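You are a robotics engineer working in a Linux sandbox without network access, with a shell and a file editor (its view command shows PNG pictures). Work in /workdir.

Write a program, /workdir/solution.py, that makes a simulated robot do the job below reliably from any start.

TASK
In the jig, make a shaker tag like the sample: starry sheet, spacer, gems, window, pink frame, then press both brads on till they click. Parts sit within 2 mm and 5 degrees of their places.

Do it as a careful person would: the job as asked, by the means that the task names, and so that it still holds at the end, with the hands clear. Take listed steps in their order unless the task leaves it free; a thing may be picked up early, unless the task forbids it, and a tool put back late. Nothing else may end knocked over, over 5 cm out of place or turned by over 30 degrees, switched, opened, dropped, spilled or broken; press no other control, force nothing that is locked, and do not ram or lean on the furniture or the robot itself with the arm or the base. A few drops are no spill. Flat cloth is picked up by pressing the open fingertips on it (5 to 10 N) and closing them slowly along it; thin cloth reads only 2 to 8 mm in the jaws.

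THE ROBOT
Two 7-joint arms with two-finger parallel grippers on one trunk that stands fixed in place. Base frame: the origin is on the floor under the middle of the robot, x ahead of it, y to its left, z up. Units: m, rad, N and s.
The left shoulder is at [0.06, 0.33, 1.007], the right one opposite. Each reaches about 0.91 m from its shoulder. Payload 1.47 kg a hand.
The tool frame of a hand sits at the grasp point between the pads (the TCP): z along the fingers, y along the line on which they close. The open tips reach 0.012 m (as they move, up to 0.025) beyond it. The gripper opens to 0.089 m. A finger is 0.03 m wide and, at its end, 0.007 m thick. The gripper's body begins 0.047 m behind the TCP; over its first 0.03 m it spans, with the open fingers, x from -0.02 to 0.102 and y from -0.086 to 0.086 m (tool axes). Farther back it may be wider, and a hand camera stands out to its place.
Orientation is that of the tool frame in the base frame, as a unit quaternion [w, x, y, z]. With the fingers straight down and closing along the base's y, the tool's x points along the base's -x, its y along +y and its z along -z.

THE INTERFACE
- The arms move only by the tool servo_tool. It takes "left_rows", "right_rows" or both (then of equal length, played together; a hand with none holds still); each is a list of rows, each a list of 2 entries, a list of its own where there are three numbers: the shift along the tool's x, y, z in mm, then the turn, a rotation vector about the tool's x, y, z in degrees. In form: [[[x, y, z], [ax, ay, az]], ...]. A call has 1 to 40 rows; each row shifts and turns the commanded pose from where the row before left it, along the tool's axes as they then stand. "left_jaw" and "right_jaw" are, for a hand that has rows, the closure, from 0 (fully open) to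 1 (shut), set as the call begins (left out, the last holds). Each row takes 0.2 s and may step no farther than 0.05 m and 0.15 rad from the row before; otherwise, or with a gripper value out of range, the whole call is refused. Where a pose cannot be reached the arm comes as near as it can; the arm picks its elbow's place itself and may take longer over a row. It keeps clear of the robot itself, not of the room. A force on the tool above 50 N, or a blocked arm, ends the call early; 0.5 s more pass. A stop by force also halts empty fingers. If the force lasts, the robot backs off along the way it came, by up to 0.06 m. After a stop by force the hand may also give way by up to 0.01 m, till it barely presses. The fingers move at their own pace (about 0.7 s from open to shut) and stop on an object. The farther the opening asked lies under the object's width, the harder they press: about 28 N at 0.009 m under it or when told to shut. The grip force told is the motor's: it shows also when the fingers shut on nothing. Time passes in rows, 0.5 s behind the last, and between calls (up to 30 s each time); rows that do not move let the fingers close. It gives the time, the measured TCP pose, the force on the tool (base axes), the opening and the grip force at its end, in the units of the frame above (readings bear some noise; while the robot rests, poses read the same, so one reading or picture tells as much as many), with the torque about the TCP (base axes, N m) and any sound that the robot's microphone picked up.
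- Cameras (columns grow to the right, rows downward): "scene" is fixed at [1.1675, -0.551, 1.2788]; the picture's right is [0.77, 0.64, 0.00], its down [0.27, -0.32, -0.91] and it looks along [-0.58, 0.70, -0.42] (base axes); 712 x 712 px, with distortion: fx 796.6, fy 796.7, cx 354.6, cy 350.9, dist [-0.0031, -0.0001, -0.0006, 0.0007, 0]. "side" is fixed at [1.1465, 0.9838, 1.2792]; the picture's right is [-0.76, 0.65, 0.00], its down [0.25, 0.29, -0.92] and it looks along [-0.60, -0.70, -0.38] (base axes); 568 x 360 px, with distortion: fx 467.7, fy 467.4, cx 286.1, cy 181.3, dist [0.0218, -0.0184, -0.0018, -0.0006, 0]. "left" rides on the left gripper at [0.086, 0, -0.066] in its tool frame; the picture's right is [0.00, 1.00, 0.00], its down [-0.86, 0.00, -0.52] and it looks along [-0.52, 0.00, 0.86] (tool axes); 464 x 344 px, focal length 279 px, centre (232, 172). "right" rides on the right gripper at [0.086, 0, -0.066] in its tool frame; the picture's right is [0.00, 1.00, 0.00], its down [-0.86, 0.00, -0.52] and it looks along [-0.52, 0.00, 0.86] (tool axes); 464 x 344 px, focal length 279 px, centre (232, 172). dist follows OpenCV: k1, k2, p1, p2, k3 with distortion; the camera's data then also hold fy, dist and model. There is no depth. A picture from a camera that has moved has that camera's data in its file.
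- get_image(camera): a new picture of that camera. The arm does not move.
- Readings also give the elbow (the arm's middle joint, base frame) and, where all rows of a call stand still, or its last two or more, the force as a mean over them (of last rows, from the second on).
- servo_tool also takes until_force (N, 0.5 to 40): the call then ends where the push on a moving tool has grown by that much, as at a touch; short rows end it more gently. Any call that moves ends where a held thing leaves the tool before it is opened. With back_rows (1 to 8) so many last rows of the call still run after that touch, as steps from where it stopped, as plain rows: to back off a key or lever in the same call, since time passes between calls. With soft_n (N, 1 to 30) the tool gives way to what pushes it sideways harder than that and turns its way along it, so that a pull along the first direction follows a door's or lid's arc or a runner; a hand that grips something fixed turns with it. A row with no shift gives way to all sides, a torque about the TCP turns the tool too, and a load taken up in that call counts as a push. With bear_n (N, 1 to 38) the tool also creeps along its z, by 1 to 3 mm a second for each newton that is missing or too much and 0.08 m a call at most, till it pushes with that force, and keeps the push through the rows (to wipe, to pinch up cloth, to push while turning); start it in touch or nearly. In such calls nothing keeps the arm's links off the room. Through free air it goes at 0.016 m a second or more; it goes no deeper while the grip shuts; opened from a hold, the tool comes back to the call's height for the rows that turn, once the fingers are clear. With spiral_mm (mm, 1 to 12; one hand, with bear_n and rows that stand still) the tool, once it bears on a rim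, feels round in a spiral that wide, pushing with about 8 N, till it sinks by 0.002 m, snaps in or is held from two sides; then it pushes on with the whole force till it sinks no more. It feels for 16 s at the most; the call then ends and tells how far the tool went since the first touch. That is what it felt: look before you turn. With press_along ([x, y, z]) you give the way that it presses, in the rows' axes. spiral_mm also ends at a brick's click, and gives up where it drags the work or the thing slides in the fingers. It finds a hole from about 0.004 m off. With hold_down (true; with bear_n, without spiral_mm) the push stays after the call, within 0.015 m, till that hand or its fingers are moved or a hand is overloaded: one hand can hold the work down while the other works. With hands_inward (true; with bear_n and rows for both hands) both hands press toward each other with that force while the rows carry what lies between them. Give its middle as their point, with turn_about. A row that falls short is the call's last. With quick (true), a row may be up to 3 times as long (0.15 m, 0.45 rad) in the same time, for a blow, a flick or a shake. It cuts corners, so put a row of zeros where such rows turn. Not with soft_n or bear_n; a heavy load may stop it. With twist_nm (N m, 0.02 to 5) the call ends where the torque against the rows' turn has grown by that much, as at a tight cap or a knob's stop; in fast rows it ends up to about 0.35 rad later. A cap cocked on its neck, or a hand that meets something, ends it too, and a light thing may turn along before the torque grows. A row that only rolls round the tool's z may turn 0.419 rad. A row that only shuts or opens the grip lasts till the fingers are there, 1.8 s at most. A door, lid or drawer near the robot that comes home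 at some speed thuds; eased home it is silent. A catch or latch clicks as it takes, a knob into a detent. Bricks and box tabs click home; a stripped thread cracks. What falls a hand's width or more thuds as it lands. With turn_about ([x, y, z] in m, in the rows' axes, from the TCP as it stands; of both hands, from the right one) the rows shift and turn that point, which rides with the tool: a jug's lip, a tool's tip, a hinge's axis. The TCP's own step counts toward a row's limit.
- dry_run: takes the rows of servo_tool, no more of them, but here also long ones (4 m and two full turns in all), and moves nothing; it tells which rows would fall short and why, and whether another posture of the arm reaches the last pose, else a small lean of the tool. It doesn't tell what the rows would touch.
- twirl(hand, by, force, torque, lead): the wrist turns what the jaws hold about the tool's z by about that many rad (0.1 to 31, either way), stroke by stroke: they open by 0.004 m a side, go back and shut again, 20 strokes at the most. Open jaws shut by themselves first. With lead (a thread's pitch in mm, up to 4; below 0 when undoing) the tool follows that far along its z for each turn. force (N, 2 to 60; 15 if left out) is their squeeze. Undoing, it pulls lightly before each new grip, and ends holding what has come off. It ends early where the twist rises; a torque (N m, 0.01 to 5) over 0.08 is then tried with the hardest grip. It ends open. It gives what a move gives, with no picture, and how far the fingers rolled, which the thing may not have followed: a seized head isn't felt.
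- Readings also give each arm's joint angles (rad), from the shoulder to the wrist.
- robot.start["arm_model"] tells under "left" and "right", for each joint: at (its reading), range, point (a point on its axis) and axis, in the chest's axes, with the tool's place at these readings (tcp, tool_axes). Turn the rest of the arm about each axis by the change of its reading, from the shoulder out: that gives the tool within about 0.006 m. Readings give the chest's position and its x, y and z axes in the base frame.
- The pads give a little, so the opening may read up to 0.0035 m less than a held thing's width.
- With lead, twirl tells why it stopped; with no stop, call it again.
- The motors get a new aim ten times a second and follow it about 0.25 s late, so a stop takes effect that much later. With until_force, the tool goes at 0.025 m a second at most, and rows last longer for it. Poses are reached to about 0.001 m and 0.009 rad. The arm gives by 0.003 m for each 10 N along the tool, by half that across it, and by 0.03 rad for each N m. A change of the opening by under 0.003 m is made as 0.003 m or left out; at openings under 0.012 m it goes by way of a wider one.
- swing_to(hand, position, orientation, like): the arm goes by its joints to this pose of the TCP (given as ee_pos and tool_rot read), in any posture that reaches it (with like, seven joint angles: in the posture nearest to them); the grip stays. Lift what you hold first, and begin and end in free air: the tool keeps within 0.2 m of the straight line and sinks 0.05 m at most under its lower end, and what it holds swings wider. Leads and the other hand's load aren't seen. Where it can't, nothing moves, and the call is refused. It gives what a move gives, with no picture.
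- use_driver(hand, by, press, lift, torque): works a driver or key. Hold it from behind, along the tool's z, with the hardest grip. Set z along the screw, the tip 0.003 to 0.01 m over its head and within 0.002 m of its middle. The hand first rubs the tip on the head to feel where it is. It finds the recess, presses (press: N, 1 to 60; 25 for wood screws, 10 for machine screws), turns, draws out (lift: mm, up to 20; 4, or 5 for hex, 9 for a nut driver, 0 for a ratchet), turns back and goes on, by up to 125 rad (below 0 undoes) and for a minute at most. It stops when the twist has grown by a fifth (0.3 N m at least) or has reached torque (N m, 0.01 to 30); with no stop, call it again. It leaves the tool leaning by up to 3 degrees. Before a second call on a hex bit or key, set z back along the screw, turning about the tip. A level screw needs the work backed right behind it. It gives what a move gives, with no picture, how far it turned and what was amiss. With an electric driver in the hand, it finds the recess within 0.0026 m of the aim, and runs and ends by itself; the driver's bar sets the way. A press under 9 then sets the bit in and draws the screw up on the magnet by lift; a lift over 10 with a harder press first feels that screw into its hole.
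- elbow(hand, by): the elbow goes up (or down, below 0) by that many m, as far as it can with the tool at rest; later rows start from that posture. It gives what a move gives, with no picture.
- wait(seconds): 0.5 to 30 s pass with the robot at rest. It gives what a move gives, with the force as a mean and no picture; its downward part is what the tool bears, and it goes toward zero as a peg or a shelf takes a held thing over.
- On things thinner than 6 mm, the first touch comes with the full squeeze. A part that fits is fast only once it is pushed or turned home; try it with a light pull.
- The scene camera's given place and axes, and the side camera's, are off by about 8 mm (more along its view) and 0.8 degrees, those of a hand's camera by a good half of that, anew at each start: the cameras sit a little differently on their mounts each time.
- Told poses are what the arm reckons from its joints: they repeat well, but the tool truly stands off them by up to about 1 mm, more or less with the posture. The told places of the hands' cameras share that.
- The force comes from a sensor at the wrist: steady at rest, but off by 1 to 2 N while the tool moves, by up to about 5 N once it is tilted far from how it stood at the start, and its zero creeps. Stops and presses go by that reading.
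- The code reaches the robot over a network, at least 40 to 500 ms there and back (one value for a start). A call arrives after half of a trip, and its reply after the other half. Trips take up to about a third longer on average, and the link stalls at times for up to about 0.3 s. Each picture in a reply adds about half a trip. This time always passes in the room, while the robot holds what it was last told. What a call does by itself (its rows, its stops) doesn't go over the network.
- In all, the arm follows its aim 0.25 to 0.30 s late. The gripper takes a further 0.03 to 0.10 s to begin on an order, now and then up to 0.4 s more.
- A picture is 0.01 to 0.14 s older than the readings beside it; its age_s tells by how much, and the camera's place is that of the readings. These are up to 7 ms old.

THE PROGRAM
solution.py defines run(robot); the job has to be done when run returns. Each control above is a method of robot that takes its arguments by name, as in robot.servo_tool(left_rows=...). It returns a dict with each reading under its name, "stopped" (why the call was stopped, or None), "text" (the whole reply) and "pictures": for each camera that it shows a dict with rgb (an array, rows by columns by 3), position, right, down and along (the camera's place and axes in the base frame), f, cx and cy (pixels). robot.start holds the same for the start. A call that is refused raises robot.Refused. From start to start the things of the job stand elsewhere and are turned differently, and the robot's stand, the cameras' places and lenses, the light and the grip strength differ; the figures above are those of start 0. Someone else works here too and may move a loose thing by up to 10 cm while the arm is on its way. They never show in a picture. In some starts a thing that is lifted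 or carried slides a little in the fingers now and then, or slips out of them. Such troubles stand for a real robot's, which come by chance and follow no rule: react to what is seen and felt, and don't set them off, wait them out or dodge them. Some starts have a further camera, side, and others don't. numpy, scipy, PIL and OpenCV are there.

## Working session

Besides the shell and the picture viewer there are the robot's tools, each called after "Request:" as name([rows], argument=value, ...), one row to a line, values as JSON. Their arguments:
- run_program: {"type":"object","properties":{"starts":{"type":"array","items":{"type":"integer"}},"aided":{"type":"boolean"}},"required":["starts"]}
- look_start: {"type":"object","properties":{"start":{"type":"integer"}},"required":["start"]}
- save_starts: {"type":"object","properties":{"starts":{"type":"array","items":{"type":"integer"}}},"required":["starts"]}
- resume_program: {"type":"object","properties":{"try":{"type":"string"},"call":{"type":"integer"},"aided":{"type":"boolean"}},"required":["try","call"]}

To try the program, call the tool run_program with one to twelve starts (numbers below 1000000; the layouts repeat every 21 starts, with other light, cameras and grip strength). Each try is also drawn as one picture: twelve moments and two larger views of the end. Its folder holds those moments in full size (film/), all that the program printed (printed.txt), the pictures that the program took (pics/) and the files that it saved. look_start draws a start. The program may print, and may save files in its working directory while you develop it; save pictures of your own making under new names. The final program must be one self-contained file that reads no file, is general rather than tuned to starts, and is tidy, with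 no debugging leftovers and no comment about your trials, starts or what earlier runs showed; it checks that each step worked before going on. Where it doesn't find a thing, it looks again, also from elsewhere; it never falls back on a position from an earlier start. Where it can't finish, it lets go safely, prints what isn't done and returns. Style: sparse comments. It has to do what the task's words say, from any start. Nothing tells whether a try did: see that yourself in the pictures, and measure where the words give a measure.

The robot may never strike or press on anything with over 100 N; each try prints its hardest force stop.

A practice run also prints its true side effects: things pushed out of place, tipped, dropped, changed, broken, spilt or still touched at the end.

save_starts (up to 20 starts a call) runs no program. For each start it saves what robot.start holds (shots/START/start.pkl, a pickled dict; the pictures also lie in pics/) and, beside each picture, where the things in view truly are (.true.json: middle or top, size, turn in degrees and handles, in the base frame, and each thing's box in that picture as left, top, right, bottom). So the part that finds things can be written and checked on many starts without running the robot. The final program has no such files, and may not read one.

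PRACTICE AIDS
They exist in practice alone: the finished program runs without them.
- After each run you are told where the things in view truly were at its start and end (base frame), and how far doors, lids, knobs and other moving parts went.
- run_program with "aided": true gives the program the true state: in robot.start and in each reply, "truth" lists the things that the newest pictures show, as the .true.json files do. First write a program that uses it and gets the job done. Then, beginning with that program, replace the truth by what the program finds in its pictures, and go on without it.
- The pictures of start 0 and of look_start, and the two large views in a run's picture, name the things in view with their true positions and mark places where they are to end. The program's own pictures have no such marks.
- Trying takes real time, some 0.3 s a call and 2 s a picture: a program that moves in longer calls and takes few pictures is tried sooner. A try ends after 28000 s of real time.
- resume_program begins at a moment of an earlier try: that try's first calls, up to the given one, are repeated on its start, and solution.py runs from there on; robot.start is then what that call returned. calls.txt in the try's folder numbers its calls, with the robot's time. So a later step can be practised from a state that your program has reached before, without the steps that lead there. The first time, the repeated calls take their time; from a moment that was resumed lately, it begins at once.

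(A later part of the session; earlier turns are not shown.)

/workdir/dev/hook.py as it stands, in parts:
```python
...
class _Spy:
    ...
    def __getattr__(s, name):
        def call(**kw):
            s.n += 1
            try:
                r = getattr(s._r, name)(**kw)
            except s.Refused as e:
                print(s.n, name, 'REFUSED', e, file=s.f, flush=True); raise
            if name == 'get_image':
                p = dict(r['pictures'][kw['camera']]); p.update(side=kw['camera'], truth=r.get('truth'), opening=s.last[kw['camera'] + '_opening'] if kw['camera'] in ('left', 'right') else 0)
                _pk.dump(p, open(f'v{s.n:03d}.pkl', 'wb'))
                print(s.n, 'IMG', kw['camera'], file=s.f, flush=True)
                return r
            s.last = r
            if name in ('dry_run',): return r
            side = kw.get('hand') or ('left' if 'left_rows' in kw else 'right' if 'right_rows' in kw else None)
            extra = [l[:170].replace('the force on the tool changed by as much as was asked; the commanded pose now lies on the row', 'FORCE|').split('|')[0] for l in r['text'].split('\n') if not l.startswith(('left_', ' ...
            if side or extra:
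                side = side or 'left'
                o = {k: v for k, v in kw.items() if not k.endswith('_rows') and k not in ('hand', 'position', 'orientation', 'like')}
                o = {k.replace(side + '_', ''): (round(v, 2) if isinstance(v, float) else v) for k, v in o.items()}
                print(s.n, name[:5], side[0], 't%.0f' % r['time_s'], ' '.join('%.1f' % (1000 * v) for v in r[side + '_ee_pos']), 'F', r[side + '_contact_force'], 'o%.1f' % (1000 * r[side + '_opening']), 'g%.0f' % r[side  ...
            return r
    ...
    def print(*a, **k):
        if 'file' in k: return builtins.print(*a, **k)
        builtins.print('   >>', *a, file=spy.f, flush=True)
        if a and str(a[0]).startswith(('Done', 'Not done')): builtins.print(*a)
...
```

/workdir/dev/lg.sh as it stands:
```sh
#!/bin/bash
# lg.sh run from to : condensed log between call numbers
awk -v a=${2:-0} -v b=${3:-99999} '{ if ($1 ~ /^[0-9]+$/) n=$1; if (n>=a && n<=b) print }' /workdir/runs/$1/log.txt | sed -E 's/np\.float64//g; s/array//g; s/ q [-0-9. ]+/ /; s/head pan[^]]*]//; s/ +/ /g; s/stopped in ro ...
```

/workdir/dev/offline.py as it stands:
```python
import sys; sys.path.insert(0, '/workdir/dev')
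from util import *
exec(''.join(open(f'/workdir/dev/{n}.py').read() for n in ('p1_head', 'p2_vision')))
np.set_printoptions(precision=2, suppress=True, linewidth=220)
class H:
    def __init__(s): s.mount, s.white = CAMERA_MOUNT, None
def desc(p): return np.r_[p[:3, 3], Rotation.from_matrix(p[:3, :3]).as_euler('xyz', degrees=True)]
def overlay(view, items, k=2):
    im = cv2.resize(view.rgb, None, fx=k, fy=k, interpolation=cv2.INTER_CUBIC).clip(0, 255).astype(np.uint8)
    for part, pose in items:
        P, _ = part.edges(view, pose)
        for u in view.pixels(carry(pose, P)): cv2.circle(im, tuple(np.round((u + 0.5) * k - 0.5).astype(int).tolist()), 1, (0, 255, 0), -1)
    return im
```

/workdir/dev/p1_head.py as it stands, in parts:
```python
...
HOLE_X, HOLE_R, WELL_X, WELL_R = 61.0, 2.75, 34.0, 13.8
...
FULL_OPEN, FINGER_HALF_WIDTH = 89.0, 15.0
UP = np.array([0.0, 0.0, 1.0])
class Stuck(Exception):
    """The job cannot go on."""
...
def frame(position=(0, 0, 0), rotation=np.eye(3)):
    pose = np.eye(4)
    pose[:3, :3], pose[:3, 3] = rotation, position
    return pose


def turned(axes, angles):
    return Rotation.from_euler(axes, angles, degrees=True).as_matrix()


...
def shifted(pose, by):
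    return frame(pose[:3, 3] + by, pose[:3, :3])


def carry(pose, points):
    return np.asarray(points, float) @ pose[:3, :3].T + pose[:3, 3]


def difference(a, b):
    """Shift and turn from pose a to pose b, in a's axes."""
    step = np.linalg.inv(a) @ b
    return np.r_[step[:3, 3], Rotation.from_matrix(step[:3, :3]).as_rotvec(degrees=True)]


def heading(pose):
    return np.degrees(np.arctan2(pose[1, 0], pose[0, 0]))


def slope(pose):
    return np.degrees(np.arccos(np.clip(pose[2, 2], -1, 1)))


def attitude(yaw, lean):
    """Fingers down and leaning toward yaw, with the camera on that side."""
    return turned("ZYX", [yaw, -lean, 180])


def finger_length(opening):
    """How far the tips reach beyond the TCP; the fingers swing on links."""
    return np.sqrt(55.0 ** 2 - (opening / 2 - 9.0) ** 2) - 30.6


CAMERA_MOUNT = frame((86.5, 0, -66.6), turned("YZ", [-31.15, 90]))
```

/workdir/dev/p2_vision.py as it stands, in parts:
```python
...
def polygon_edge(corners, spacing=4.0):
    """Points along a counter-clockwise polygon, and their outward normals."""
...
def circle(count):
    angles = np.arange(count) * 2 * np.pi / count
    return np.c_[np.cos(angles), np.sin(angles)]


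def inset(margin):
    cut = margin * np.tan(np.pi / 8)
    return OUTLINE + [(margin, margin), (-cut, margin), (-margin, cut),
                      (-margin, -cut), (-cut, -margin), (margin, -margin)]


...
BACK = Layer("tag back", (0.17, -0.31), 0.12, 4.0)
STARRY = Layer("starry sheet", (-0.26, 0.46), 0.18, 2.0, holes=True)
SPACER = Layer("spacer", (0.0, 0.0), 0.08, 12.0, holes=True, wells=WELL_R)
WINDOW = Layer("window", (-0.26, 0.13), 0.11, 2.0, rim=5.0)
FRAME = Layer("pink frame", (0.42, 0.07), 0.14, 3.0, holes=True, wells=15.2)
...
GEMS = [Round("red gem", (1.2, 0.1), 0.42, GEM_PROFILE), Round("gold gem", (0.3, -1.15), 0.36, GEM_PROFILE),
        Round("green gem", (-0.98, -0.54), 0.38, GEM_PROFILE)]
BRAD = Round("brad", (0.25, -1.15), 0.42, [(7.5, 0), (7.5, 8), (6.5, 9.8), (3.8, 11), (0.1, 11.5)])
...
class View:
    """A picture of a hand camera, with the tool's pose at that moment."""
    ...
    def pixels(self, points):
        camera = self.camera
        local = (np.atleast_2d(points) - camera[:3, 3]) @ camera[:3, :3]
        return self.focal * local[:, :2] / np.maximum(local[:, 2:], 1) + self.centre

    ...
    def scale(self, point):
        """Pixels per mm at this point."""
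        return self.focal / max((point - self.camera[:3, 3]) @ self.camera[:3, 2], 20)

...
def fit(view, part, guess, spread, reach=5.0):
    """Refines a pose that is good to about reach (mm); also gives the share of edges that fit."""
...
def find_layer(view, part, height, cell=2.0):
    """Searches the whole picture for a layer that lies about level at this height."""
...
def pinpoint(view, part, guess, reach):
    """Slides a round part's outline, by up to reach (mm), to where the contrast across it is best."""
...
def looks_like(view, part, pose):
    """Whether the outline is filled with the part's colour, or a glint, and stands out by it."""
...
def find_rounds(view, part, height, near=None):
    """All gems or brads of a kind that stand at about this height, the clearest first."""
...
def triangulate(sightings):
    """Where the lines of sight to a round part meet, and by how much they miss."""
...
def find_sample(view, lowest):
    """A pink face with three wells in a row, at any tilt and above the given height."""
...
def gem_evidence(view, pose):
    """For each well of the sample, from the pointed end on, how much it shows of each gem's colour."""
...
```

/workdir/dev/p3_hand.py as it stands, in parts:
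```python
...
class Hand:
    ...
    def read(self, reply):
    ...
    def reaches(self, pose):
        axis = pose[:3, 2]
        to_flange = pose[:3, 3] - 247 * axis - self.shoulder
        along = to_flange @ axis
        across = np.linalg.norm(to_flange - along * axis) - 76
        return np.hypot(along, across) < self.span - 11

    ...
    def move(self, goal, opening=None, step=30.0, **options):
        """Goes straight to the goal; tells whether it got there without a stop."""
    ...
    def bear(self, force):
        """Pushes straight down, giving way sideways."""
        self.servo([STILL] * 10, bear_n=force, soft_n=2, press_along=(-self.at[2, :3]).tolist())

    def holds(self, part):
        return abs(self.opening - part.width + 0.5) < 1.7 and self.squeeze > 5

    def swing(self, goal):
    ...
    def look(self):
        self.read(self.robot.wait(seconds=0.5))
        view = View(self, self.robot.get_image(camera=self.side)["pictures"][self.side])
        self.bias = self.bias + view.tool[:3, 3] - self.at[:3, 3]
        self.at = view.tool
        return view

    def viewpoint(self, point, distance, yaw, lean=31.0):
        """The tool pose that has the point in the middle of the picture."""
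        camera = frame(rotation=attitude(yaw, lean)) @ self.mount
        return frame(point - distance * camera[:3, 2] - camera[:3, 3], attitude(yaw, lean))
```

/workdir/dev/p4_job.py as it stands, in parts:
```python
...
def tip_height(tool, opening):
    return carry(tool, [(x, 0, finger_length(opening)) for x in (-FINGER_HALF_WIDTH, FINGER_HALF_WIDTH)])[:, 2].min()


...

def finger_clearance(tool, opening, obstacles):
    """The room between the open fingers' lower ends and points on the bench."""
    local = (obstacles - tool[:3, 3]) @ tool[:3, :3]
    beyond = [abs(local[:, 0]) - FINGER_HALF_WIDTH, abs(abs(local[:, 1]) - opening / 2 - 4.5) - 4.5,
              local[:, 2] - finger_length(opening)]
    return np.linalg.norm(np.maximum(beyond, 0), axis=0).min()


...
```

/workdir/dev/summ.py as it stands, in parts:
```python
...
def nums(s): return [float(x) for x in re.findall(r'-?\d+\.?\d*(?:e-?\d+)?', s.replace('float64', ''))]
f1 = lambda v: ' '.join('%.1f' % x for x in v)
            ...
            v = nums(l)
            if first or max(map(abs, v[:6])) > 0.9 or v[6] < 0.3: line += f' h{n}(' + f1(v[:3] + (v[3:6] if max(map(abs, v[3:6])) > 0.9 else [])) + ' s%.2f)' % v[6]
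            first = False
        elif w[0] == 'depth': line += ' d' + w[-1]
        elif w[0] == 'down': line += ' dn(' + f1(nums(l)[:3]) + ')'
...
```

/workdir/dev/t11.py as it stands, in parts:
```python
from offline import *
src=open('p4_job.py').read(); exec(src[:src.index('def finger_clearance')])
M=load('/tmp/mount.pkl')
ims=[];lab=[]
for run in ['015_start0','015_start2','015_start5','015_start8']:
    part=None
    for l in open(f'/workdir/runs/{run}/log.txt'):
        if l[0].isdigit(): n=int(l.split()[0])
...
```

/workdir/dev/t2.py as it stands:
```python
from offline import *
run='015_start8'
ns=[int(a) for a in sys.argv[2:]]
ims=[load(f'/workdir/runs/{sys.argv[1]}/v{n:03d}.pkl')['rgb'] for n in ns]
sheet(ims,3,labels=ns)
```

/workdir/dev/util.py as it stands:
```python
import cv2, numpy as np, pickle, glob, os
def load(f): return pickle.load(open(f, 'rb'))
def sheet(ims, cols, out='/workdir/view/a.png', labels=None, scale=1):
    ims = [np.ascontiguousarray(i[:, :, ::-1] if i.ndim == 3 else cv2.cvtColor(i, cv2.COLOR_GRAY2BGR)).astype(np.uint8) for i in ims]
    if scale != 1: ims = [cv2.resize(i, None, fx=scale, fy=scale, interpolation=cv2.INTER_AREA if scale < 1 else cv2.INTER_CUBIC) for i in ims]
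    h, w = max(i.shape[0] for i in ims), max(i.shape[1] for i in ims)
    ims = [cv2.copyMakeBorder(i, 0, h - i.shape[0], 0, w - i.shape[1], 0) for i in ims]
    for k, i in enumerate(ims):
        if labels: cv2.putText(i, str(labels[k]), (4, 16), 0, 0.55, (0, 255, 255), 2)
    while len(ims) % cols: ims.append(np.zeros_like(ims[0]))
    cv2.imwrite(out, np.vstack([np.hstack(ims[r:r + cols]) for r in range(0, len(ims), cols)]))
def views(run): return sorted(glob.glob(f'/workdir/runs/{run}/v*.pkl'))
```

View /workdir/view/a.png

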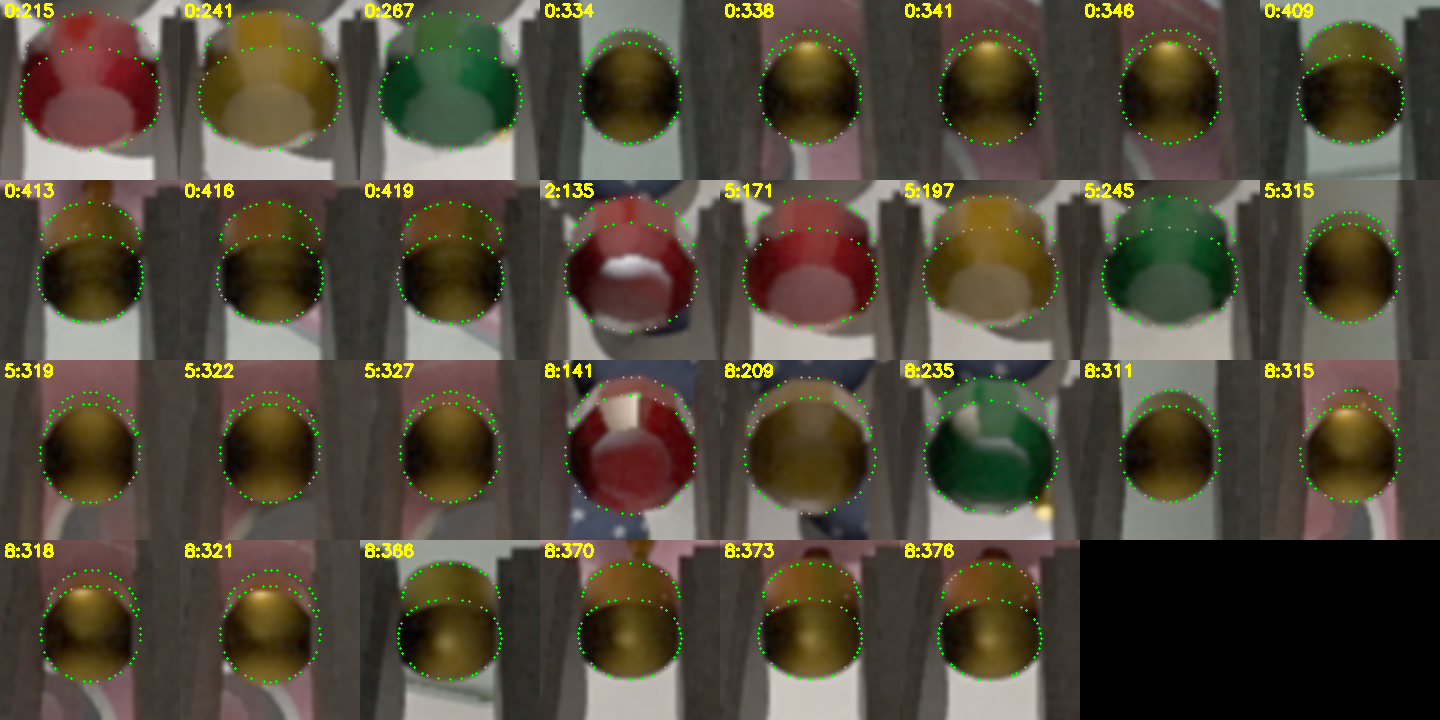

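```bash
cd /workdir/dev && cat > t12.py <<'E'
from offline import *
import re
src=open('p4_job.py').read(); exec(src[:src.index('def finger_clearance')])
for run in ['010_start1','015_start0','015_start2','015_start5','015_start8']:
    prev=''
    for l in open(f'/workdir/runs/{run}/log.txt'):
        if '>> PUT' in l or '>> PRESS' in l: lean=l.split()[-1]; name=l[10:18]
        if '>> floor' in l or '>> touch' in l:
            w=prev.split(); z=float(w[6]); o=float(re.search(r' o([\d.]+)',prev).group(1))
            try: print(run,w[2],name,lean,'tip %.1f'%tip_height(frame((0,0,z),attitude(0,float(lean))),o),l.strip()[3:20],re.search(r'F \[[^]]*\]',prev).group(0))
            except Exception as e: pass
        if l[0].isdigit() and 'servo' in l: prev=l
E
python t12.py; ./lg.sh 015_start5 212 222
```

```text
015_start0 l red gem  0 tip 763.5 floor True 2.45 F [-0.2, -0.6, 1.2]
015_start0 l gold gem 0 tip 763.6 floor True 2.4 F [0.0, -0.4, 1.4]
015_start0 l green ge 0 tip 763.6 floor True 1.76 F [-0.1, -0.5, 1.4]
015_start0 r brad rig 30 tip 763.4 floor True -2.15 F [0.2, 0.0, 0.5]
015_start0 l S left 8 8 tip 802.8 touch 0.888022773 F [-0.1, -0.3, 1.8]
015_start0 r brad rig 6 tip 763.4 floor True 2.31 F [0.3, 0.3, 0.7]
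015_start0 l S left 0 0 tip 802.7 touch 0.835578448 F [-0.4, -0.2, 1.7]
015_start2 l red gem  6 tip 762.9 floor True -1.58 F [-0.3, -0.1, 0.2]
015_start5 l red gem  0 tip 763.7 floor True 2.7 F [-0.7, 0.7, 1.0]
015_start5 l gold gem 0 tip 763.8 floor True 0.18 F [-0.5, 0.9, 1.4]
015_start5 l green ge 0 tip 763.6 floor True 1.16 F [-0.2, 0.8, 1.1]
015_start5 l green ge 0 tip 763.7 floor True 1.8 F [-0.2, 1.0, 1.3]
015_start5 l brad lef 30 tip 763.5 floor False -3.2 F [-0.6, 1.4, 3.0]
015_start8 r red gem  18 tip 764.1 floor True -0.94 F [0.3, -0.3, 1.3]
015_start8 l gold gem 15 tip 764.0 floor False -3.75 F [-0.7, -0.8, 1.9]
015_start8 l green ge 9 tip 763.9 floor True 0.92 F [-0.8, -0.6, 0.6]
015_start8 r brad rig 24 tip 764.2 floor False -3.68 F [0.3, -0.1, 0.0]
015_start8 r brad rig 0 tip 764.2 floor True 2.79 F [-0.4, 0.1, 0.5]
015_start8 r S right  0 tip 803.3 touch 0.712445832 F [0.4, 0.0, 0.2]
212 servo l t322 667.2 329.7 829.0 F [-0.5, 1.0, 0.7] o30.7 g0 {'jaw': 0.66} 
213 wait l t323 667.0 329.7 829.2 F [-0.4, 1.0, 0.8] o30.7 g0 {'seconds': 0.5} 
214 IMG left
 >> spot green gem [(([666.93, 328.69, 761.67]), (0.89))]
 >> triangulated [667.41 328.59 762.4 ] 0.13 0.97
 >> PUT green gem left [667.41 328.59 762.4 0. 0. -0.12] lean 0
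215 servo l t325 668.0 329.9 829.3 F [-0.3, 1.1, 0.8] o30.7 g0 
216 servo l t327 667.6 329.6 812.4 F [-0.2, 0.8, 0.9] o30.7 g0 {'until_force': 4} 
217 servo l t333 667.7 329.9 787.6 F [-0.2, 0.8, 1.1] o30.7 g0 {'until_force': 3} row 27 : FORCE
 >> floor True 1.16
218 servo l t334 667.3 330.0 790.8 F [-0.2, 1.0, 0.5] o30.7 g0 
219 servo l t335 667.4 330.1 791.1 F [-0.2, 0.9, 0.5] o10.0 g0 {'jaw': 0.89} 
 >> PICK FAILED
220 servo l t337 667.4 330.1 791.1 F [-0.2, 0.9, 0.5] o30.7 g0 {'jaw': 0.66} 
221 servo l t338 667.0 329.8 829.1 F [-0.4, 0.8, 0.6] o30.7 g0 
222 servo l t339 622.2 330.5 830.5 F [-0.7, 0.9, 1.0] o30.7 g0 {'jaw': 0.66} 
```

```bash
cd /workdir/dev && ./lg.sh 015_start5 222 234 | grep '>>'; python t2.py 015_start5 214 224 227
```

```text
 >> spot green gem [(([629.43, 356.52, 761.92]), (0.92))]
 >> spot green gem [(([629.32, 356.03, 761.39]), (0.83))]
 >> triangulated [630.78 356.03 763.84] 0.22 0.98
 >> spot green gem [(([627.11, 356.25, 754.43]), (0.72))]
 >> spot green gem [(([629.38, 356. , 761.4 ]), (0.83))]
 >> triangulated [629.43 356.13 761.49] 0.18 0.98
 >> PUT green gem left [629.43 356.13 761.49 0. 0. 2.64] lean 0
```

View /workdir/view/a.png

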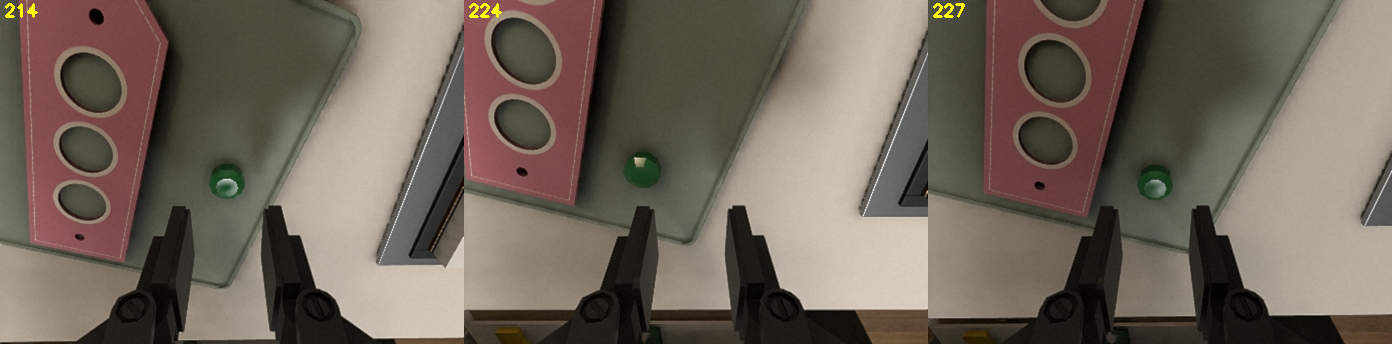

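```bash
cd /workdir/dev && grep -E '^(80|83|86|111|133|143|145|146|149|154|157|160|163|166|172) ' ../runs/015_start0/log.txt | cut -c1-330; python - <<'E'
import pickle,glob
s=pickle.load(open(glob.glob('/workdir/shots/0/start.pkl')[0],'rb'))
print(s['arm_model']['right']['range'])
E
```

```text
80 servo r t117 689.6 121.8 834.1 F [0.0, -0.5, -0.4] o56.0 g19 q 0.7 1.1 -0.0 0.8 -0.3 0.9 0.8 
83 servo r t120 690.4 122.3 819.2 F [0.0, -0.3, 0.0] o56.0 g19 q 0.7 1.1 -0.0 0.8 -0.3 0.9 0.8 
86 servo r t124 690.3 122.2 817.4 F [0.3, -0.6, 0.8] o56.0 g19 q 0.7 1.1 -0.0 0.8 -0.3 0.9 0.8 {'until_force': 2.5} stopped in row 9 (right hand): FORCE
111 servo r t153 689.8 120.9 819.2 F [-0.1, -0.3, -0.1] o56.0 g19 q 0.7 1.2 0.0 0.8 -0.2 1.0 0.8 
133 servo r t177 693.0 120.4 817.2 F [-0.1, -0.5, 0.6] o56.0 g19 q 0.7 1.2 0.0 0.7 -0.2 1.0 0.8 {'until_force': 2.5} stopped in row 8 (right hand): FORCE
143 servo r t187 694.0 121.3 819.3 F [0.1, -0.3, 0.0] o56.0 g18 q 0.7 1.3 0.0 0.4 -0.2 1.2 0.7 
145 IMG right
146 servo r t190 692.5 121.7 818.8 F [0.0, -0.3, -0.1] o56.0 g18 q 0.7 1.4 0.0 0.3 -0.2 1.2 0.7 
149 servo r t192 692.8 121.5 819.2 F [0.0, -0.5, -0.1] o56.0 g19 q 0.7 1.4 0.0 0.3 -0.2 1.2 0.7  right hand out of reach, approached as far as the arm can: row 1 (row 1: the arm is stretched; short by 0.004 m and 0.017 rad)
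154 servo r t198 692.5 121.3 821.7 F [-0.4, -0.4, -0.2] o56.0 g18 q 0.7 1.3 0.0 0.4 -0.2 1.2 0.7  right hand out of reach, approached as far as the arm can: row 1 (row 1: the arm is stretched; short by 0.004 m and 0.0 rad)
157 servo r t201 692.0 120.7 820.4 F [-0.2, -0.5, -0.2] o56.0 g19 q 0.7 1.3 0.0 0.4 -0.2 1.2 0.7  right hand out of reach, approached as far as the arm can: row 1 (row 1: the arm is stretched; short by 0.003 m and 0.017 rad)
160 servo r t203 691.4 120.3 820.1 F [0.0, -0.4, 0.0] o56.0 g19 q 0.7 1.4 0.0 0.4 -0.2 1.2 0.7  right hand out of reach, approached as far as the arm can: row 1 (row 1: the arm is stretched; short by 0.003 m and 0.017 rad)
163 servo r t206 691.6 120.4 819.7 F [0.0, -0.2, 0.0] o56.0 g19 q 0.7 1.4 0.0 0.4 -0.2 1.2 0.7  right hand out of reach, approached as far as the arm can: row 1 (row 1: the arm is stretched; short by 0.004 m and 0.017 rad)
166 servo r t212 688.8 120.4 808.4 F [0.1, 0.7, 0.2] o56.0 g18 q 0.7 1.4 -0.1 0.3 -0.1 1.2 0.7 {'until_force': 2.5}
172 servo r t224 688.2 119.3 857.2 F [0.1, -0.2, 0.2] o63.4 g0 q 0.7 1.3 -0.2 0.4 -0.0 1.3 0.7  right hand out of reach, approached as far as the arm can: row 3 (row 3: the arm is stretched; short by 0.01 m and 0.0 rad)
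[[-3.05433, 3.05433], [-2.02458, 2.05949], [-3.05433, 3.05433], [-0.05236, 3.15905], [-3.05433, 3.05433], [-1.65806, 3.10669], [-3.05433, 3.05433]]
```

```bash
cd /workdir/dev && cat > p4_job.py <<'E'

# ---------------------------------------------------------------- grips

def tip_height(tool, opening):
    return carry(tool, [(x, 0, finger_length(opening)) for x in (-FINGER_HALF_WIDTH, FINGER_HALF_WIDTH)])[:, 2].min()


def fingertips(corner, lean, opening):
    """The tool pose that has the fingers' lowest edge at this point."""
    rotation = attitude(0, lean)
    return frame(corner - rotation @ (-FINGER_HALF_WIDTH, 0, finger_length(opening)), rotation)


def grasp(part, lean, along=0.0):
    """The tool's pose in the part's frame."""
    rise = np.tan(np.radians(lean))
    behind = min(FINGER_HALF_WIDTH, 2.5 / max(rise, 0.01))
    low = -min(part.thickness + 3.5, 8) if isinstance(part, Layer) else 3.5 - behind * rise
    return fingertips(np.array([along - behind, 0, low]), lean, part.width)


def finger_clearance(tool, opening, obstacles):
    """The room between the open fingers' lower ends and points on the bench."""
    local = (obstacles - tool[:3, 3]) @ tool[:3, :3]
    beyond = [abs(local[:, 0]) - FINGER_HALF_WIDTH, abs(abs(local[:, 1]) - opening / 2 - 4.5) - 4.5,
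              local[:, 2] - finger_length(opening)]
    return np.linalg.norm(np.maximum(beyond, 0), axis=0).min()


def distance(a, b):
    return np.linalg.norm(a[:2, 3] - b[:2, 3])


def desc(p): return np.r_[p[:3, 3], Rotation.from_matrix(p[:3, :3]).as_euler('xyz', degrees=True)]  # dbg
Plan = collections.namedtuple("Plan", "hand pose grasp seat")


# ---------------------------------------------------------------- the job

BENCH = 760.0
TRAY, PEDESTAL, POST, CLEAR = -7.0, 2.0, 25.0, 35.0  # heights over the tag back's face
LOOKOUTS = [(x, y) for x in (680, 560) for y in (270, -140, 70, -300, 430)]
FEELERS = np.vstack([np.zeros((2, 2)), 1.1 * circle(6), 2.2 * circle(12)])


class Job:
    def __init__(self, robot):
        self.hands = [Hand(robot, side) for side in ("left", "right")]
        self.active = None
        self.level = BENCH + 10
        self.top, self.height = BACK, 0.0
        self.surveys = []
        self.places = {}
        self.vacated = []
        self.obstacles = {}
        self.settled = []
        self.picked_at = None

    # Getting about

    def park(self, hand):
        hand.swing(frame((520, 520 * hand.outward, self.level + 210), attitude(20 * hand.outward, 15)))

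    def above(self, tool, opening, height=CLEAR):
        """The pose, raised if the fingertips would be under that height."""
        return shifted(tool, max(self.level + height - tip_height(tool, opening), 0) * UP)

    def lift(self, hand, height=CLEAR):
        return hand.move(self.above(hand.at, hand.opening, height), step=10)

    def stand_down(self):
        if self.active:
            self.lift(self.active, CLEAR + 60)
            self.park(self.active)
        self.active = None

    def go(self, hand, goal, opening=None):
        goal = self.above(goal, opening or hand.opening)
        if hand is not self.active:
            self.stand_down()
            self.active = hand
            hand.swing(self.above(goal, hand.opening, CLEAR + 70))
        elif tip_height(hand.at, hand.opening) < self.level + CLEAR - 3:
            self.lift(hand)
        if not hand.move(goal, opening):
            print("RESWING", desc(goal))  # dbg
            self.lift(hand, CLEAR + 70)
            hand.swing(self.above(goal, hand.opening, CLEAR + 70))
            hand.move(goal)

    def nearest_hand(self, point):
        return min(self.hands, key=lambda hand: np.linalg.norm(hand.shoulder - point))

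    def look_at(self, point, distance, turn=0, leans=(31, 40, 50, 60, 70), hand=None):
        hand = hand or self.nearest_hand(point)
        goals = [hand.viewpoint(point, distance, hand.bearing(point) / 2 + turn, lean) for lean in leans]
        self.go(hand, next((goal for goal in goals if hand.reaches(goal)), goals[-1]), FULL_OPEN)
        return hand.look()

    # Finding things

    def spot(self, view, part, near=None):
        """Poses of the loose parts of a kind in a picture."""
        if isinstance(part, Layer):
            pose, support = find_layer(view, part, self.level + (0 if part is BACK else PEDESTAL + part.thickness))
            print("spot", part.name, round(support, 2), desc(pose) if pose is not None else None)  # dbg
            return [pose] if support > 0.5 and -16 < pose[2, 3] - self.level < 45 else []
        found = find_rounds(view, part, self.level + TRAY if near is None else near[2, 3], near)
        print("spot", part.name, [(desc(p)[:3], round(float(s), 2)) for p, s in found])  # dbg
        return [pose for pose, _ in found
                if all(np.linalg.norm(view.pixels(point) - view.pixels(pose[:3, 3] + 6 * UP)) > 12 * view.scale(point)
                       for point in self.settled)]

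    def last_seen(self, part):
        poses = [self.places[part]] if part in self.places else []
        for pose in (pose for view in self.surveys for pose in self.spot(view, part)):
            gone = [] if isinstance(part, Layer) else self.vacated
            if all(distance(pose, other) > 12 for other in poses + gone):
                poses.append(pose)
        return poses

    def sightings(self, part):
        """Yields where a part may be: from earlier pictures, then from new ones near by and all over the bench."""
        for pose in self.last_seen(part):
            yield pose
            for turn, reach in ((0, 240), (30, 300)):
                yield from self.spot(self.look_at(pose[:3, 3], reach, turn), part)
        for reach in (330, 220):
            for x, y in LOOKOUTS:
                self.surveys.append(self.look_at(np.array([x, y, self.level]), reach))
                yield from self.spot(self.surveys[-1], part)

    def calibrate(self, hand, back):
        """Looks at the tag back from several sides, to place it and the camera exactly."""
        yaw, sightings = (heading(back) + hand.bearing(back[:3, 3])) / 2, []
        for turn, least, aside in ((0, 31, 45), (20, 15, 0), (0, 40, 0), (-20, 15, 0), (0, 31, -45)):
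            point = carry(back, (0, aside, 0))
            goals = [hand.viewpoint(point, 175, yaw + turn, lean) for lean in range(least, 70, 4)]
            for goal in [goal for goal in goals if hand.reaches(self.above(goal, FULL_OPEN))][:1]:
                self.go(hand, goal, FULL_OPEN)
                view = hand.look()
                sightings += [(view, pose) for pose in self.spot(view, BACK) if distance(pose, back) < 40]
        if len(sightings) >= 3:
            pose, support = calibrate(hand, sightings)
            print("cal", hand.side, difference(CAMERA_MOUNT, hand.mount), desc(pose), support)  # dbg
            hand.back, self.level = pose, pose[2, 3]
        return hand.back is not None

    def find_jig(self):
        for x, y in LOOKOUTS[1::-1]:
            self.surveys.append(self.look_at(np.array([x, y, self.level]), 330))
        for back in self.sightings(BACK):
            near = self.nearest_hand(back[:3, 3])
            if self.calibrate(near, back):
                break
        else:
            raise Stuck("the tag back was not found")
        for hand in self.hands:
            if hand is not near:
                self.calibrate(hand, near.back)
        self.obstacles[BACK] = carry(near.back, [(*point, z) for point in polygon_edge(inset(-8))[0] for z in (0, 10)])
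        return near.back

    def read_sample(self, back):
        """The gems in the sample's order, from the pointed end on."""
        evidence, model = np.zeros((3, 3)), None
        for aside, turn in itertools.product((0, -150, 150), (0, 25, -25)):
            point = carry(back, (220, aside, 60)) if model is None else model[:3, 3]
            view = self.look_at(point, 240 - aside / 10, turn, (60 + aside / 15, 70))
            pose = find_sample(view, self.level + 30)
            if pose is not None:
                model = pose
                evidence += gem_evidence(view, pose)
                orders = sorted((evidence[range(3), order].sum(), order) for order in itertools.permutations(range(3)))
                print("sample", desc(pose), evidence.ravel())  # dbg
                if orders[-1][0] - orders[-2][0] > 0.25:
                    self.settled += list(carry(model, [(x, 0, 0) for x in range(-64, 65, 8)]))
                    return [GEMS[index] for index in orders[-1][1]]
        raise Stuck("the sample could not be read")

    def note_obstacles(self, view, pose):
        """Remembers the gems and brads that stand near a part."""
        for kind in GEMS + [BRAD]:
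            poses = [p for p, _ in find_rounds(view, kind, self.level + TRAY) if distance(p, pose) > 12]
            self.obstacles[kind] = np.vstack([np.empty((0, 3))] + [carry(p, kind.points[::4]) for p in poses])

    # Picking up

    def plan(self, part, pose, seat):
        """Chooses the hand and its attitude: upright if it reaches, with room for the fingers."""
        flat, plans = isinstance(part, Layer), []
        obstacles = np.vstack([points for kind, points in self.obstacles.items() if kind is not part or not flat])
        for hand in (hand for hand in self.hands if hand.back is not None):
            bearing, turn = hand.bearing(pose[:3, 3]), 0
            if flat:
                ways = [(pose, along, 0.4 * abs(along)) for along in (0, -25, 25)]
            else:
                ways = [(frame(pose[:3, 3], turned("z", bearing + off)), 0, 0.1 * abs(off))
                        for off in range(-90, 91, 10)]
                turn = hand.bearing(carry(hand.back, seat)) - heading(hand.back)
            place = frame(seat, turned("z", turn if part is BRAD else np.clip(turn, -20, 20)))
            for source, along, cost in ways:
                for lean in range(10 if flat else 0, 52, 3):
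                    grip = grasp(part, lean, along)
                    if all(hand.reaches(shifted(end @ grip, up * UP))
                           for end in (source, hand.back @ place) for up in (0, 45)):
                        room = finger_clearance(source @ grip, part.gape, obstacles)
                        cost += lean + 15 * max(3 - room, 0) + np.linalg.norm(pose[:3, 3] - hand.shoulder) / 100
                        plans.append((cost, Plan(hand, source, grip, place)))
                        break
        return min(plans, key=lambda entry: entry[0], default=(0, None))[1]

    def inspect(self, plan, part):
        """Measures the part from just above, ending with the fingers over it."""
        hand, pose, seen = plan.hand, plan.pose, []
        hover = self.above(pose @ plan.grasp, part.gape, max(CLEAR, pose[2, 3] - self.level + 22))
        if isinstance(part, Layer):
            self.go(hand, hover, part.gape)
            view = hand.look()
            self.note_obstacles(view, pose)
            return next(iter(self.spot(view, part)), None)
        for behind in (55, 0):
            self.go(hand, shifted(hover, np.r_[(pose - plan.pose)[:2, 3], 0] - behind * plan.pose[:3, 0]), part.gape)
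            view = hand.look()
            found = self.spot(view, part, frame(pose[:3, 3]))
            if not found:
                return None
            pose = min(found, key=lambda sighted: distance(sighted, pose))
            seen.append((view, pose))
            if behind:
                self.note_obstacles(view, pose)
        point, miss = triangulate(seen)
        print("triangulated", point, round(miss, 2))  # dbg
        return frame(point) if miss < 2 and -15 < point[2] - self.level < 35 else None

    def locate(self, part, seat):
        """Finds the part and brings a hand over it; gives the plan for taking it."""
        for pose in self.sightings(part):
            for _ in range(4):
                plan = self.plan(part, pose, seat)
                pose = plan and self.inspect(plan, part)
                if pose is None:
                    break
                self.places[part] = pose
                better = self.plan(part, pose, seat)
                if better and better.hand is plan.hand:
                    change = difference(plan.pose @ plan.grasp, better.pose @ better.grasp)
                    if np.linalg.norm(change[:3]) < 12 and np.linalg.norm(change[3:]) < 7:
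                        return better
        raise Stuck(f"the {part.name} was not found within reach")

    def pick(self, part, plan):
        """Grips and lifts the part; gives its pose in the tool's frame, or None."""
        hand, pose, goal = plan.hand, plan.pose, plan.pose @ plan.grasp
        flat = isinstance(part, Layer)
        lowest = tip_height(goal, part.width) - 0.5 if flat else pose[2, 3] - 4.5
        hand.move(shifted(goal, (hand.at[2, 3] - goal[2, 3]) * UP))
        free = hand.move(shifted(goal, 20 * UP), step=4, until_force=4) and hand.move(
            shifted(goal, (lowest - tip_height(goal, hand.opening)) * UP), step=1.2, until_force=3)
        floor = tip_height(hand.at, hand.opening)
        print("floor", not free, round(floor - pose[2, 3], 2), round(floor, 1))  # dbg
        if not free:
            if floor - pose[2, 3] > (-1 if flat else 2.7):
                self.obstacles[len(self.obstacles)] = carry(
                    hand.at, [(0, side * (part.gape / 2 + 4), finger_length(part.gape)) for side in (-1, 1)])
                print("BLOCKED")  # dbg
                return None
            if not flat:
                pose, goal = (shifted(each, (floor - pose[2, 3]) * UP) for each in (pose, goal))
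            goal = shifted(goal, max(floor + 0.2 - tip_height(goal, part.width), 0) * UP)
        hand.move(goal)
        hand.grip(part.pinch)
        self.picked_at = hand.at
        hold = np.linalg.inv(hand.at) @ pose
        hold[1, 3] = 0
        if hand.holds(part):
            self.lift(hand, CLEAR + 5)
        return hold if hand.holds(part) else None

    # Putting in place

    def review(self, hand, part, hold):
        """Measures anew how the part sits in the fingers."""
        view = hand.look()
        if not hand.holds(part):
            raise Slipped
        if isinstance(part, Layer):
            pose, support = max((fit(view, part, view.tool @ hold, (5, 2, 3, 3, 8, 3), reach) for reach in (2, 6)),
                                key=lambda result: result[1])
        else:
            pose, support = pinpoint(view, part, view.tool @ hold, 5)
        print("hold change", difference(view.tool @ hold, pose), round(support, 2))  # dbg
        measured = np.linalg.inv(view.tool) @ pose
        return (measured if support > 0.28 and abs(measured[1, 3]) < 2 else hold), view

    def bring(self, hand, part, hold, pose, **options):
        """Moves the held part to the pose."""
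        hand.move(pose @ np.linalg.inv(hold), **options)
        if not hand.holds(part):
            raise Slipped

    def register(self, hand, part, hold, seat):
        """Pauses beside the jig to measure the tag and the held part in one picture."""
        tool = self.above(hand.back @ seat @ np.linalg.inv(hold), part.width, CLEAR + 5)
        ahead, side = (hand.back @ seat)[:3, :2].T
        side = side * np.sign(side @ (hand.shoulder - tool[:3, 3] + 5 * (hand.at - tool)[:3, 3]))
        for aside, higher in ((70, 0), (85, 30)):
            spot = hand.back[:3, 3] - 15 * ahead + aside * side
            self.bring(hand, part, hold, frame(np.r_[spot[:2], tool[2, 3] + higher], tool[:3, :3]) @ hold)
            hold, view = self.review(hand, part, hold)
            expected = shifted(hand.back, self.height * UP)
            pose, support = fit(view, self.top, expected, (3, 3, 2, 0.3, 0.3, 1), 3)
            print("register", difference(expected, pose), round(support, 2))  # dbg
            if support > 0.3:
                hand.back = frame(pose[:3, 3] - self.height * UP, turned("z", heading(pose)))
                break
        return hold

    def align(self, hand, part, hold, pose):
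        for _ in range(4):
            self.bring(hand, part, hold, pose, step=8)
            hold, _ = self.review(hand, part, hold)
            error = difference(pose, hand.at @ hold)
            print("align", error)  # dbg
            if np.linalg.norm(error[:2]) + abs(error[5]) * isinstance(part, Layer) < 0.7 and abs(error[2]) < 1.2:
                break
        return hold

    def thread(self, hand, part, hold, target):
        """Lowers a layer or brad over the posts, feeling around if it lands on their tips."""
        foot = part.thickness if isinstance(part, Layer) else 0
        tips = shifted(target, (hand.back[2, 3] + POST + foot - target[2, 3]) * UP)
        clicks = hand.clicks
        for offset in FEELERS:
            aside = np.r_[offset, 0]
            hold = self.align(hand, part, hold, shifted(tips, aside + 3.5 * UP))
            self.bring(hand, part, hold, shifted(tips, aside - 8 * UP), step=0.6, until_force=2.5)
            depth = tips[2, 3] - (hand.at @ hold)[2, 3]
            print("depth", offset, round(depth, 1))  # dbg
            if depth > 2.6 or hand.clicks > clicks:
                break
            if part is BRAD and depth < -1.3:
                hold = np.linalg.inv(hand.at) @ shifted(hand.at @ hold, depth * UP)
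            hand.rise(5, step=3)
        else:
            raise Stuck(f"the {part.name} would not go over the posts")
        for force in (4, 6):
            if isinstance(part, Layer) and tip_height(hand.at, part.width) > target[2, 3] - foot + 2.5:
                hand.rise(target[2, 3] - 1 - (hand.at @ hold)[2, 3], step=1, until_force=force)
        print("down", difference(target, hand.at @ hold))  # dbg

    def sink(self, hand, part, hold, target):
        """Lowers a gem into its well until the fingertips touch the spacer."""
        rim = target[2, 3] + SPACER.thickness
        for _ in range(4):
            hover = shifted(target, (rim + 2.5 - tip_height(target @ np.linalg.inv(hold), part.width)) * UP)
            hold = self.align(hand, part, hold, hover)
            self.bring(hand, part, hold, shifted(hover, -5 * UP), step=0.7, until_force=2.5)
            print("down", difference(target, hand.at @ hold))  # dbg
            if distance(target, hand.at @ hold) < 0.7:
                break

    def deliver(self, part, plan, hold):
        hand = plan.hand
        hold, _ = self.review(hand, part, hold)
        hold = self.register(hand, part, hold, plan.seat)
        target = hand.back @ plan.seat
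        self.bring(hand, part, hold, self.above(target @ np.linalg.inv(hold), part.width, CLEAR + 5) @ hold)
        hold, _ = self.review(hand, part, hold)
        (self.sink if part in GEMS else self.thread)(hand, part, hold, target)
        hand.grip(part.width + 7)
        self.lift(hand, CLEAR + 10)

    def seated(self, hand, part, seat):
        """Looks whether the part lies in its place."""
        target = hand.back @ frame(seat)
        for turn in (0 if part in GEMS else None, 20, -20):
            view = hand.look() if turn is None else self.look_at(target[:3, 3], 150, turn, hand=hand)
            if isinstance(part, Layer):
                pose, support = fit(view, part, target, (5, 5, 5, 3, 3, 3), 3)
                seen = support > 0.45
            else:
                pose, support = pinpoint(view, part, shifted(target, (part is BRAD) * UP), 5)
                seen = support > 0.22 and looks_like(view, part, pose)
            error = difference(target, pose)
            print("RESULT", part.name, error, round(support, 2), seen)  # dbg
            if seen and np.linalg.norm(error[:2]) < (4.5 if part in GEMS else 2.5) \
                    and abs(error[2]) < 2.5 and slope(pose) < 2.5:
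                return True
        return False

    def install(self, part, seat):
        for _ in range(6):
            plan = self.locate(part, seat)
            hand = plan.hand
            print("PUT", part.name, hand.side, desc(plan.pose), "lean", round(180 - slope(plan.grasp)))  # dbg
            hold = self.pick(part, plan)
            if hold is None:
                print("PICK FAILED")  # dbg
                hand.grip(part.gape)
                continue
            self.vacated.append(plan.pose)
            try:
                self.deliver(part, plan, hold)
            except Slipped:
                print("SLIPPED")  # dbg
                self.places[part] = frame(np.r_[hand.at[:2, 3], plan.pose[2, 3]], turned("z", heading(hand.at)))
                hand.grip(part.gape)
                self.lift(hand, CLEAR + 10)
                if distance(hand.at @ hold, hand.back @ plan.seat) > 20:
                    continue
            self.places[part] = hand.back @ plan.seat
            if self.seated(hand, part, seat):
                del self.places[part]
                if isinstance(part, Layer):
                    self.top, self.height = part, seat[2]
                else:
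                    self.settled.append(carry(hand.back, seat) + 6 * UP)
                return
        raise Stuck(f"the {part.name} could not be put in its place")

    def press(self, seat):
        """Pushes on a brad's head with the shut fingertips until it clicks."""
        options = []
        for hand in (hand for hand in self.hands if hand.back is not None):
            head = carry(hand.back, np.add(seat, (0, 0, BRAD.thickness + 1.5)))
            for lean in (0, *range(8, 50, 2)):
                tips = fingertips(np.array([-0.5 if lean else -FINGER_HALF_WIDTH, 0, 0]), lean, 0)
                tool = frame(head, turned("z", hand.bearing(head))) @ tips
                if all(hand.reaches(shifted(tool, up * UP)) for up in (-35, 25)):
                    options.append((lean + np.linalg.norm(head - hand.shoulder) / 100, hand, tool))
        _, hand, tool = min(options, key=lambda option: option[0])
        print("PRESS", hand.side, round(180 - slope(tool)))  # dbg
        for _ in range(3):
            clicks = hand.clicks
            self.go(hand, shifted(tool, 20 * UP), 0)
            hand.move(shifted(tool, 5 * UP), step=5)
            hand.look()
            hand.move(shifted(tool, -5 * UP), step=1, until_force=3)
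            print("touch", hand.at[2, 3] - tool[2, 3])  # dbg
            for force in (15, 25, 32, 38):
                if hand.clicks == clicks:
                    hand.bear(force)
                    print("bear", force, hand.at[:3, 3] - tool[:3, 3])  # dbg
            hand.bear(2)
            hand.rise(25, step=8)
            if hand.clicks > clicks:
                return
        raise Stuck("a brad did not click")

    def do(self):
        for hand in self.hands:
            self.park(hand)
        gems = self.read_sample(self.find_jig())
        for part in (STARRY, SPACER, WINDOW, FRAME):
            for pose in self.last_seen(part)[:1]:
                self.obstacles[part] = carry(pose, part.points)
        for part in (STARRY, SPACER, WINDOW, FRAME):
            self.install(part, (0, 0, self.height + part.thickness))
            if part is SPACER:
                for gem, x in zip(gems, (WELL_X, 0, -WELL_X)):
                    self.install(gem, (x, 0, STARRY.thickness))
        for x in (HOLE_X, -HOLE_X):
            clicks = sum(hand.clicks for hand in self.hands)
            self.install(BRAD, (x, 0, self.height))
            if sum(hand.clicks for hand in self.hands) == clicks:
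                self.press((x, 0, self.height))

    def let_go(self):
        hand = self.active
        if hand and hand.squeeze > 5 and hand.opening > 5:
            self.go(hand, self.picked_at)
            hand.move(self.picked_at, step=1.5, until_force=3)
            hand.grip(hand.opening + 10)
        self.stand_down()


def run(robot):
    job = Job(robot)
    try:
        job.do()
        print("Done: the tag is assembled and both brads clicked.")
    except (Stuck, robot.Refused) as trouble:
        print(f"Not done: {trouble}.")
    job.let_go()
E
python - <<'E'
s=open('p3_hand.py').read()
s=s.replace('self.span - 11','self.span - 17')
s=s.replace('''View(self, self.robot.get_image(camera=self.side)["pictures"][self.side])''','''View(self, self.read(self.robot.get_image(camera=self.side))["pictures"][self.side])''')
open('p3_hand.py','w').write(s)
s=open('hook.py').read()
s=s.replace("""                print(s.n, 'IMG', kw['camera'], file=s.f, flush=True)
""","""                print(s.n, 'IMG', kw['camera'], *[l for l in r['text'].split('\\n') if l.startswith('heard')], file=s.f, flush=True)
""")
open('hook.py','w').write(s)
s=open('summ.py').read()
s=s.replace("        elif w[0] == 'depth'","        elif w[0] == 'register': v = nums(l); line += ' g(' + f1(v[:3] + v[5:6]) + ' s%.2f)' % v[6]\n        elif w[0] == 'depth'")
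s=s.replace("if first or max(map(abs, v[:6])) > 0.9 or v[6] < 0.3:","if max(map(abs, v[:3])) > 0.8 or max(map(abs, v[3:6])) > 1.5 or v[6] < 0.3:")
open('summ.py','w').write(s)
E
cat > build.sh <<'E'
#!/bin/bash
cd /workdir
if [ "$1" = final ]; then cat dev/p1_head.py dev/p2_vision.py dev/p3_hand.py dev/p4_job.py | grep -v '# dbg$' > solution.py
else cat dev/p1_head.py dev/p2_vision.py dev/p3_hand.py dev/p4_job.py dev/hook.py > solution.py; fi
python -m py_compile solution.py; rm -rf __pycache__
E
./build.sh; grep -n "get_image" ../runs/015_start8/calls.txt | head -2; python - <<'E'
import pickle
s=pickle.load(open('/workdir/shots/0/start.pkl','rb')); print(s.keys())
E
```

```text
6:6 10.6 s get_image
12:12 17.7 s get_image
dict_keys(['stopped', 'text', 'time_s', 'left_ee_pos', 'left_tool_rot', 'left_contact_force', 'left_torque', 'left_opening', 'left_grip_force', 'left_joint angles', 'left_elbow', 'right_ee_pos', 'right_tool_rot', 'right_contact_force', 'right_torque', 'right_opening', 'right_grip_force', 'right_joint angles', 'right_elbow', 'chest position', 'chest axes', 'pictures', 'arm_model'])
```

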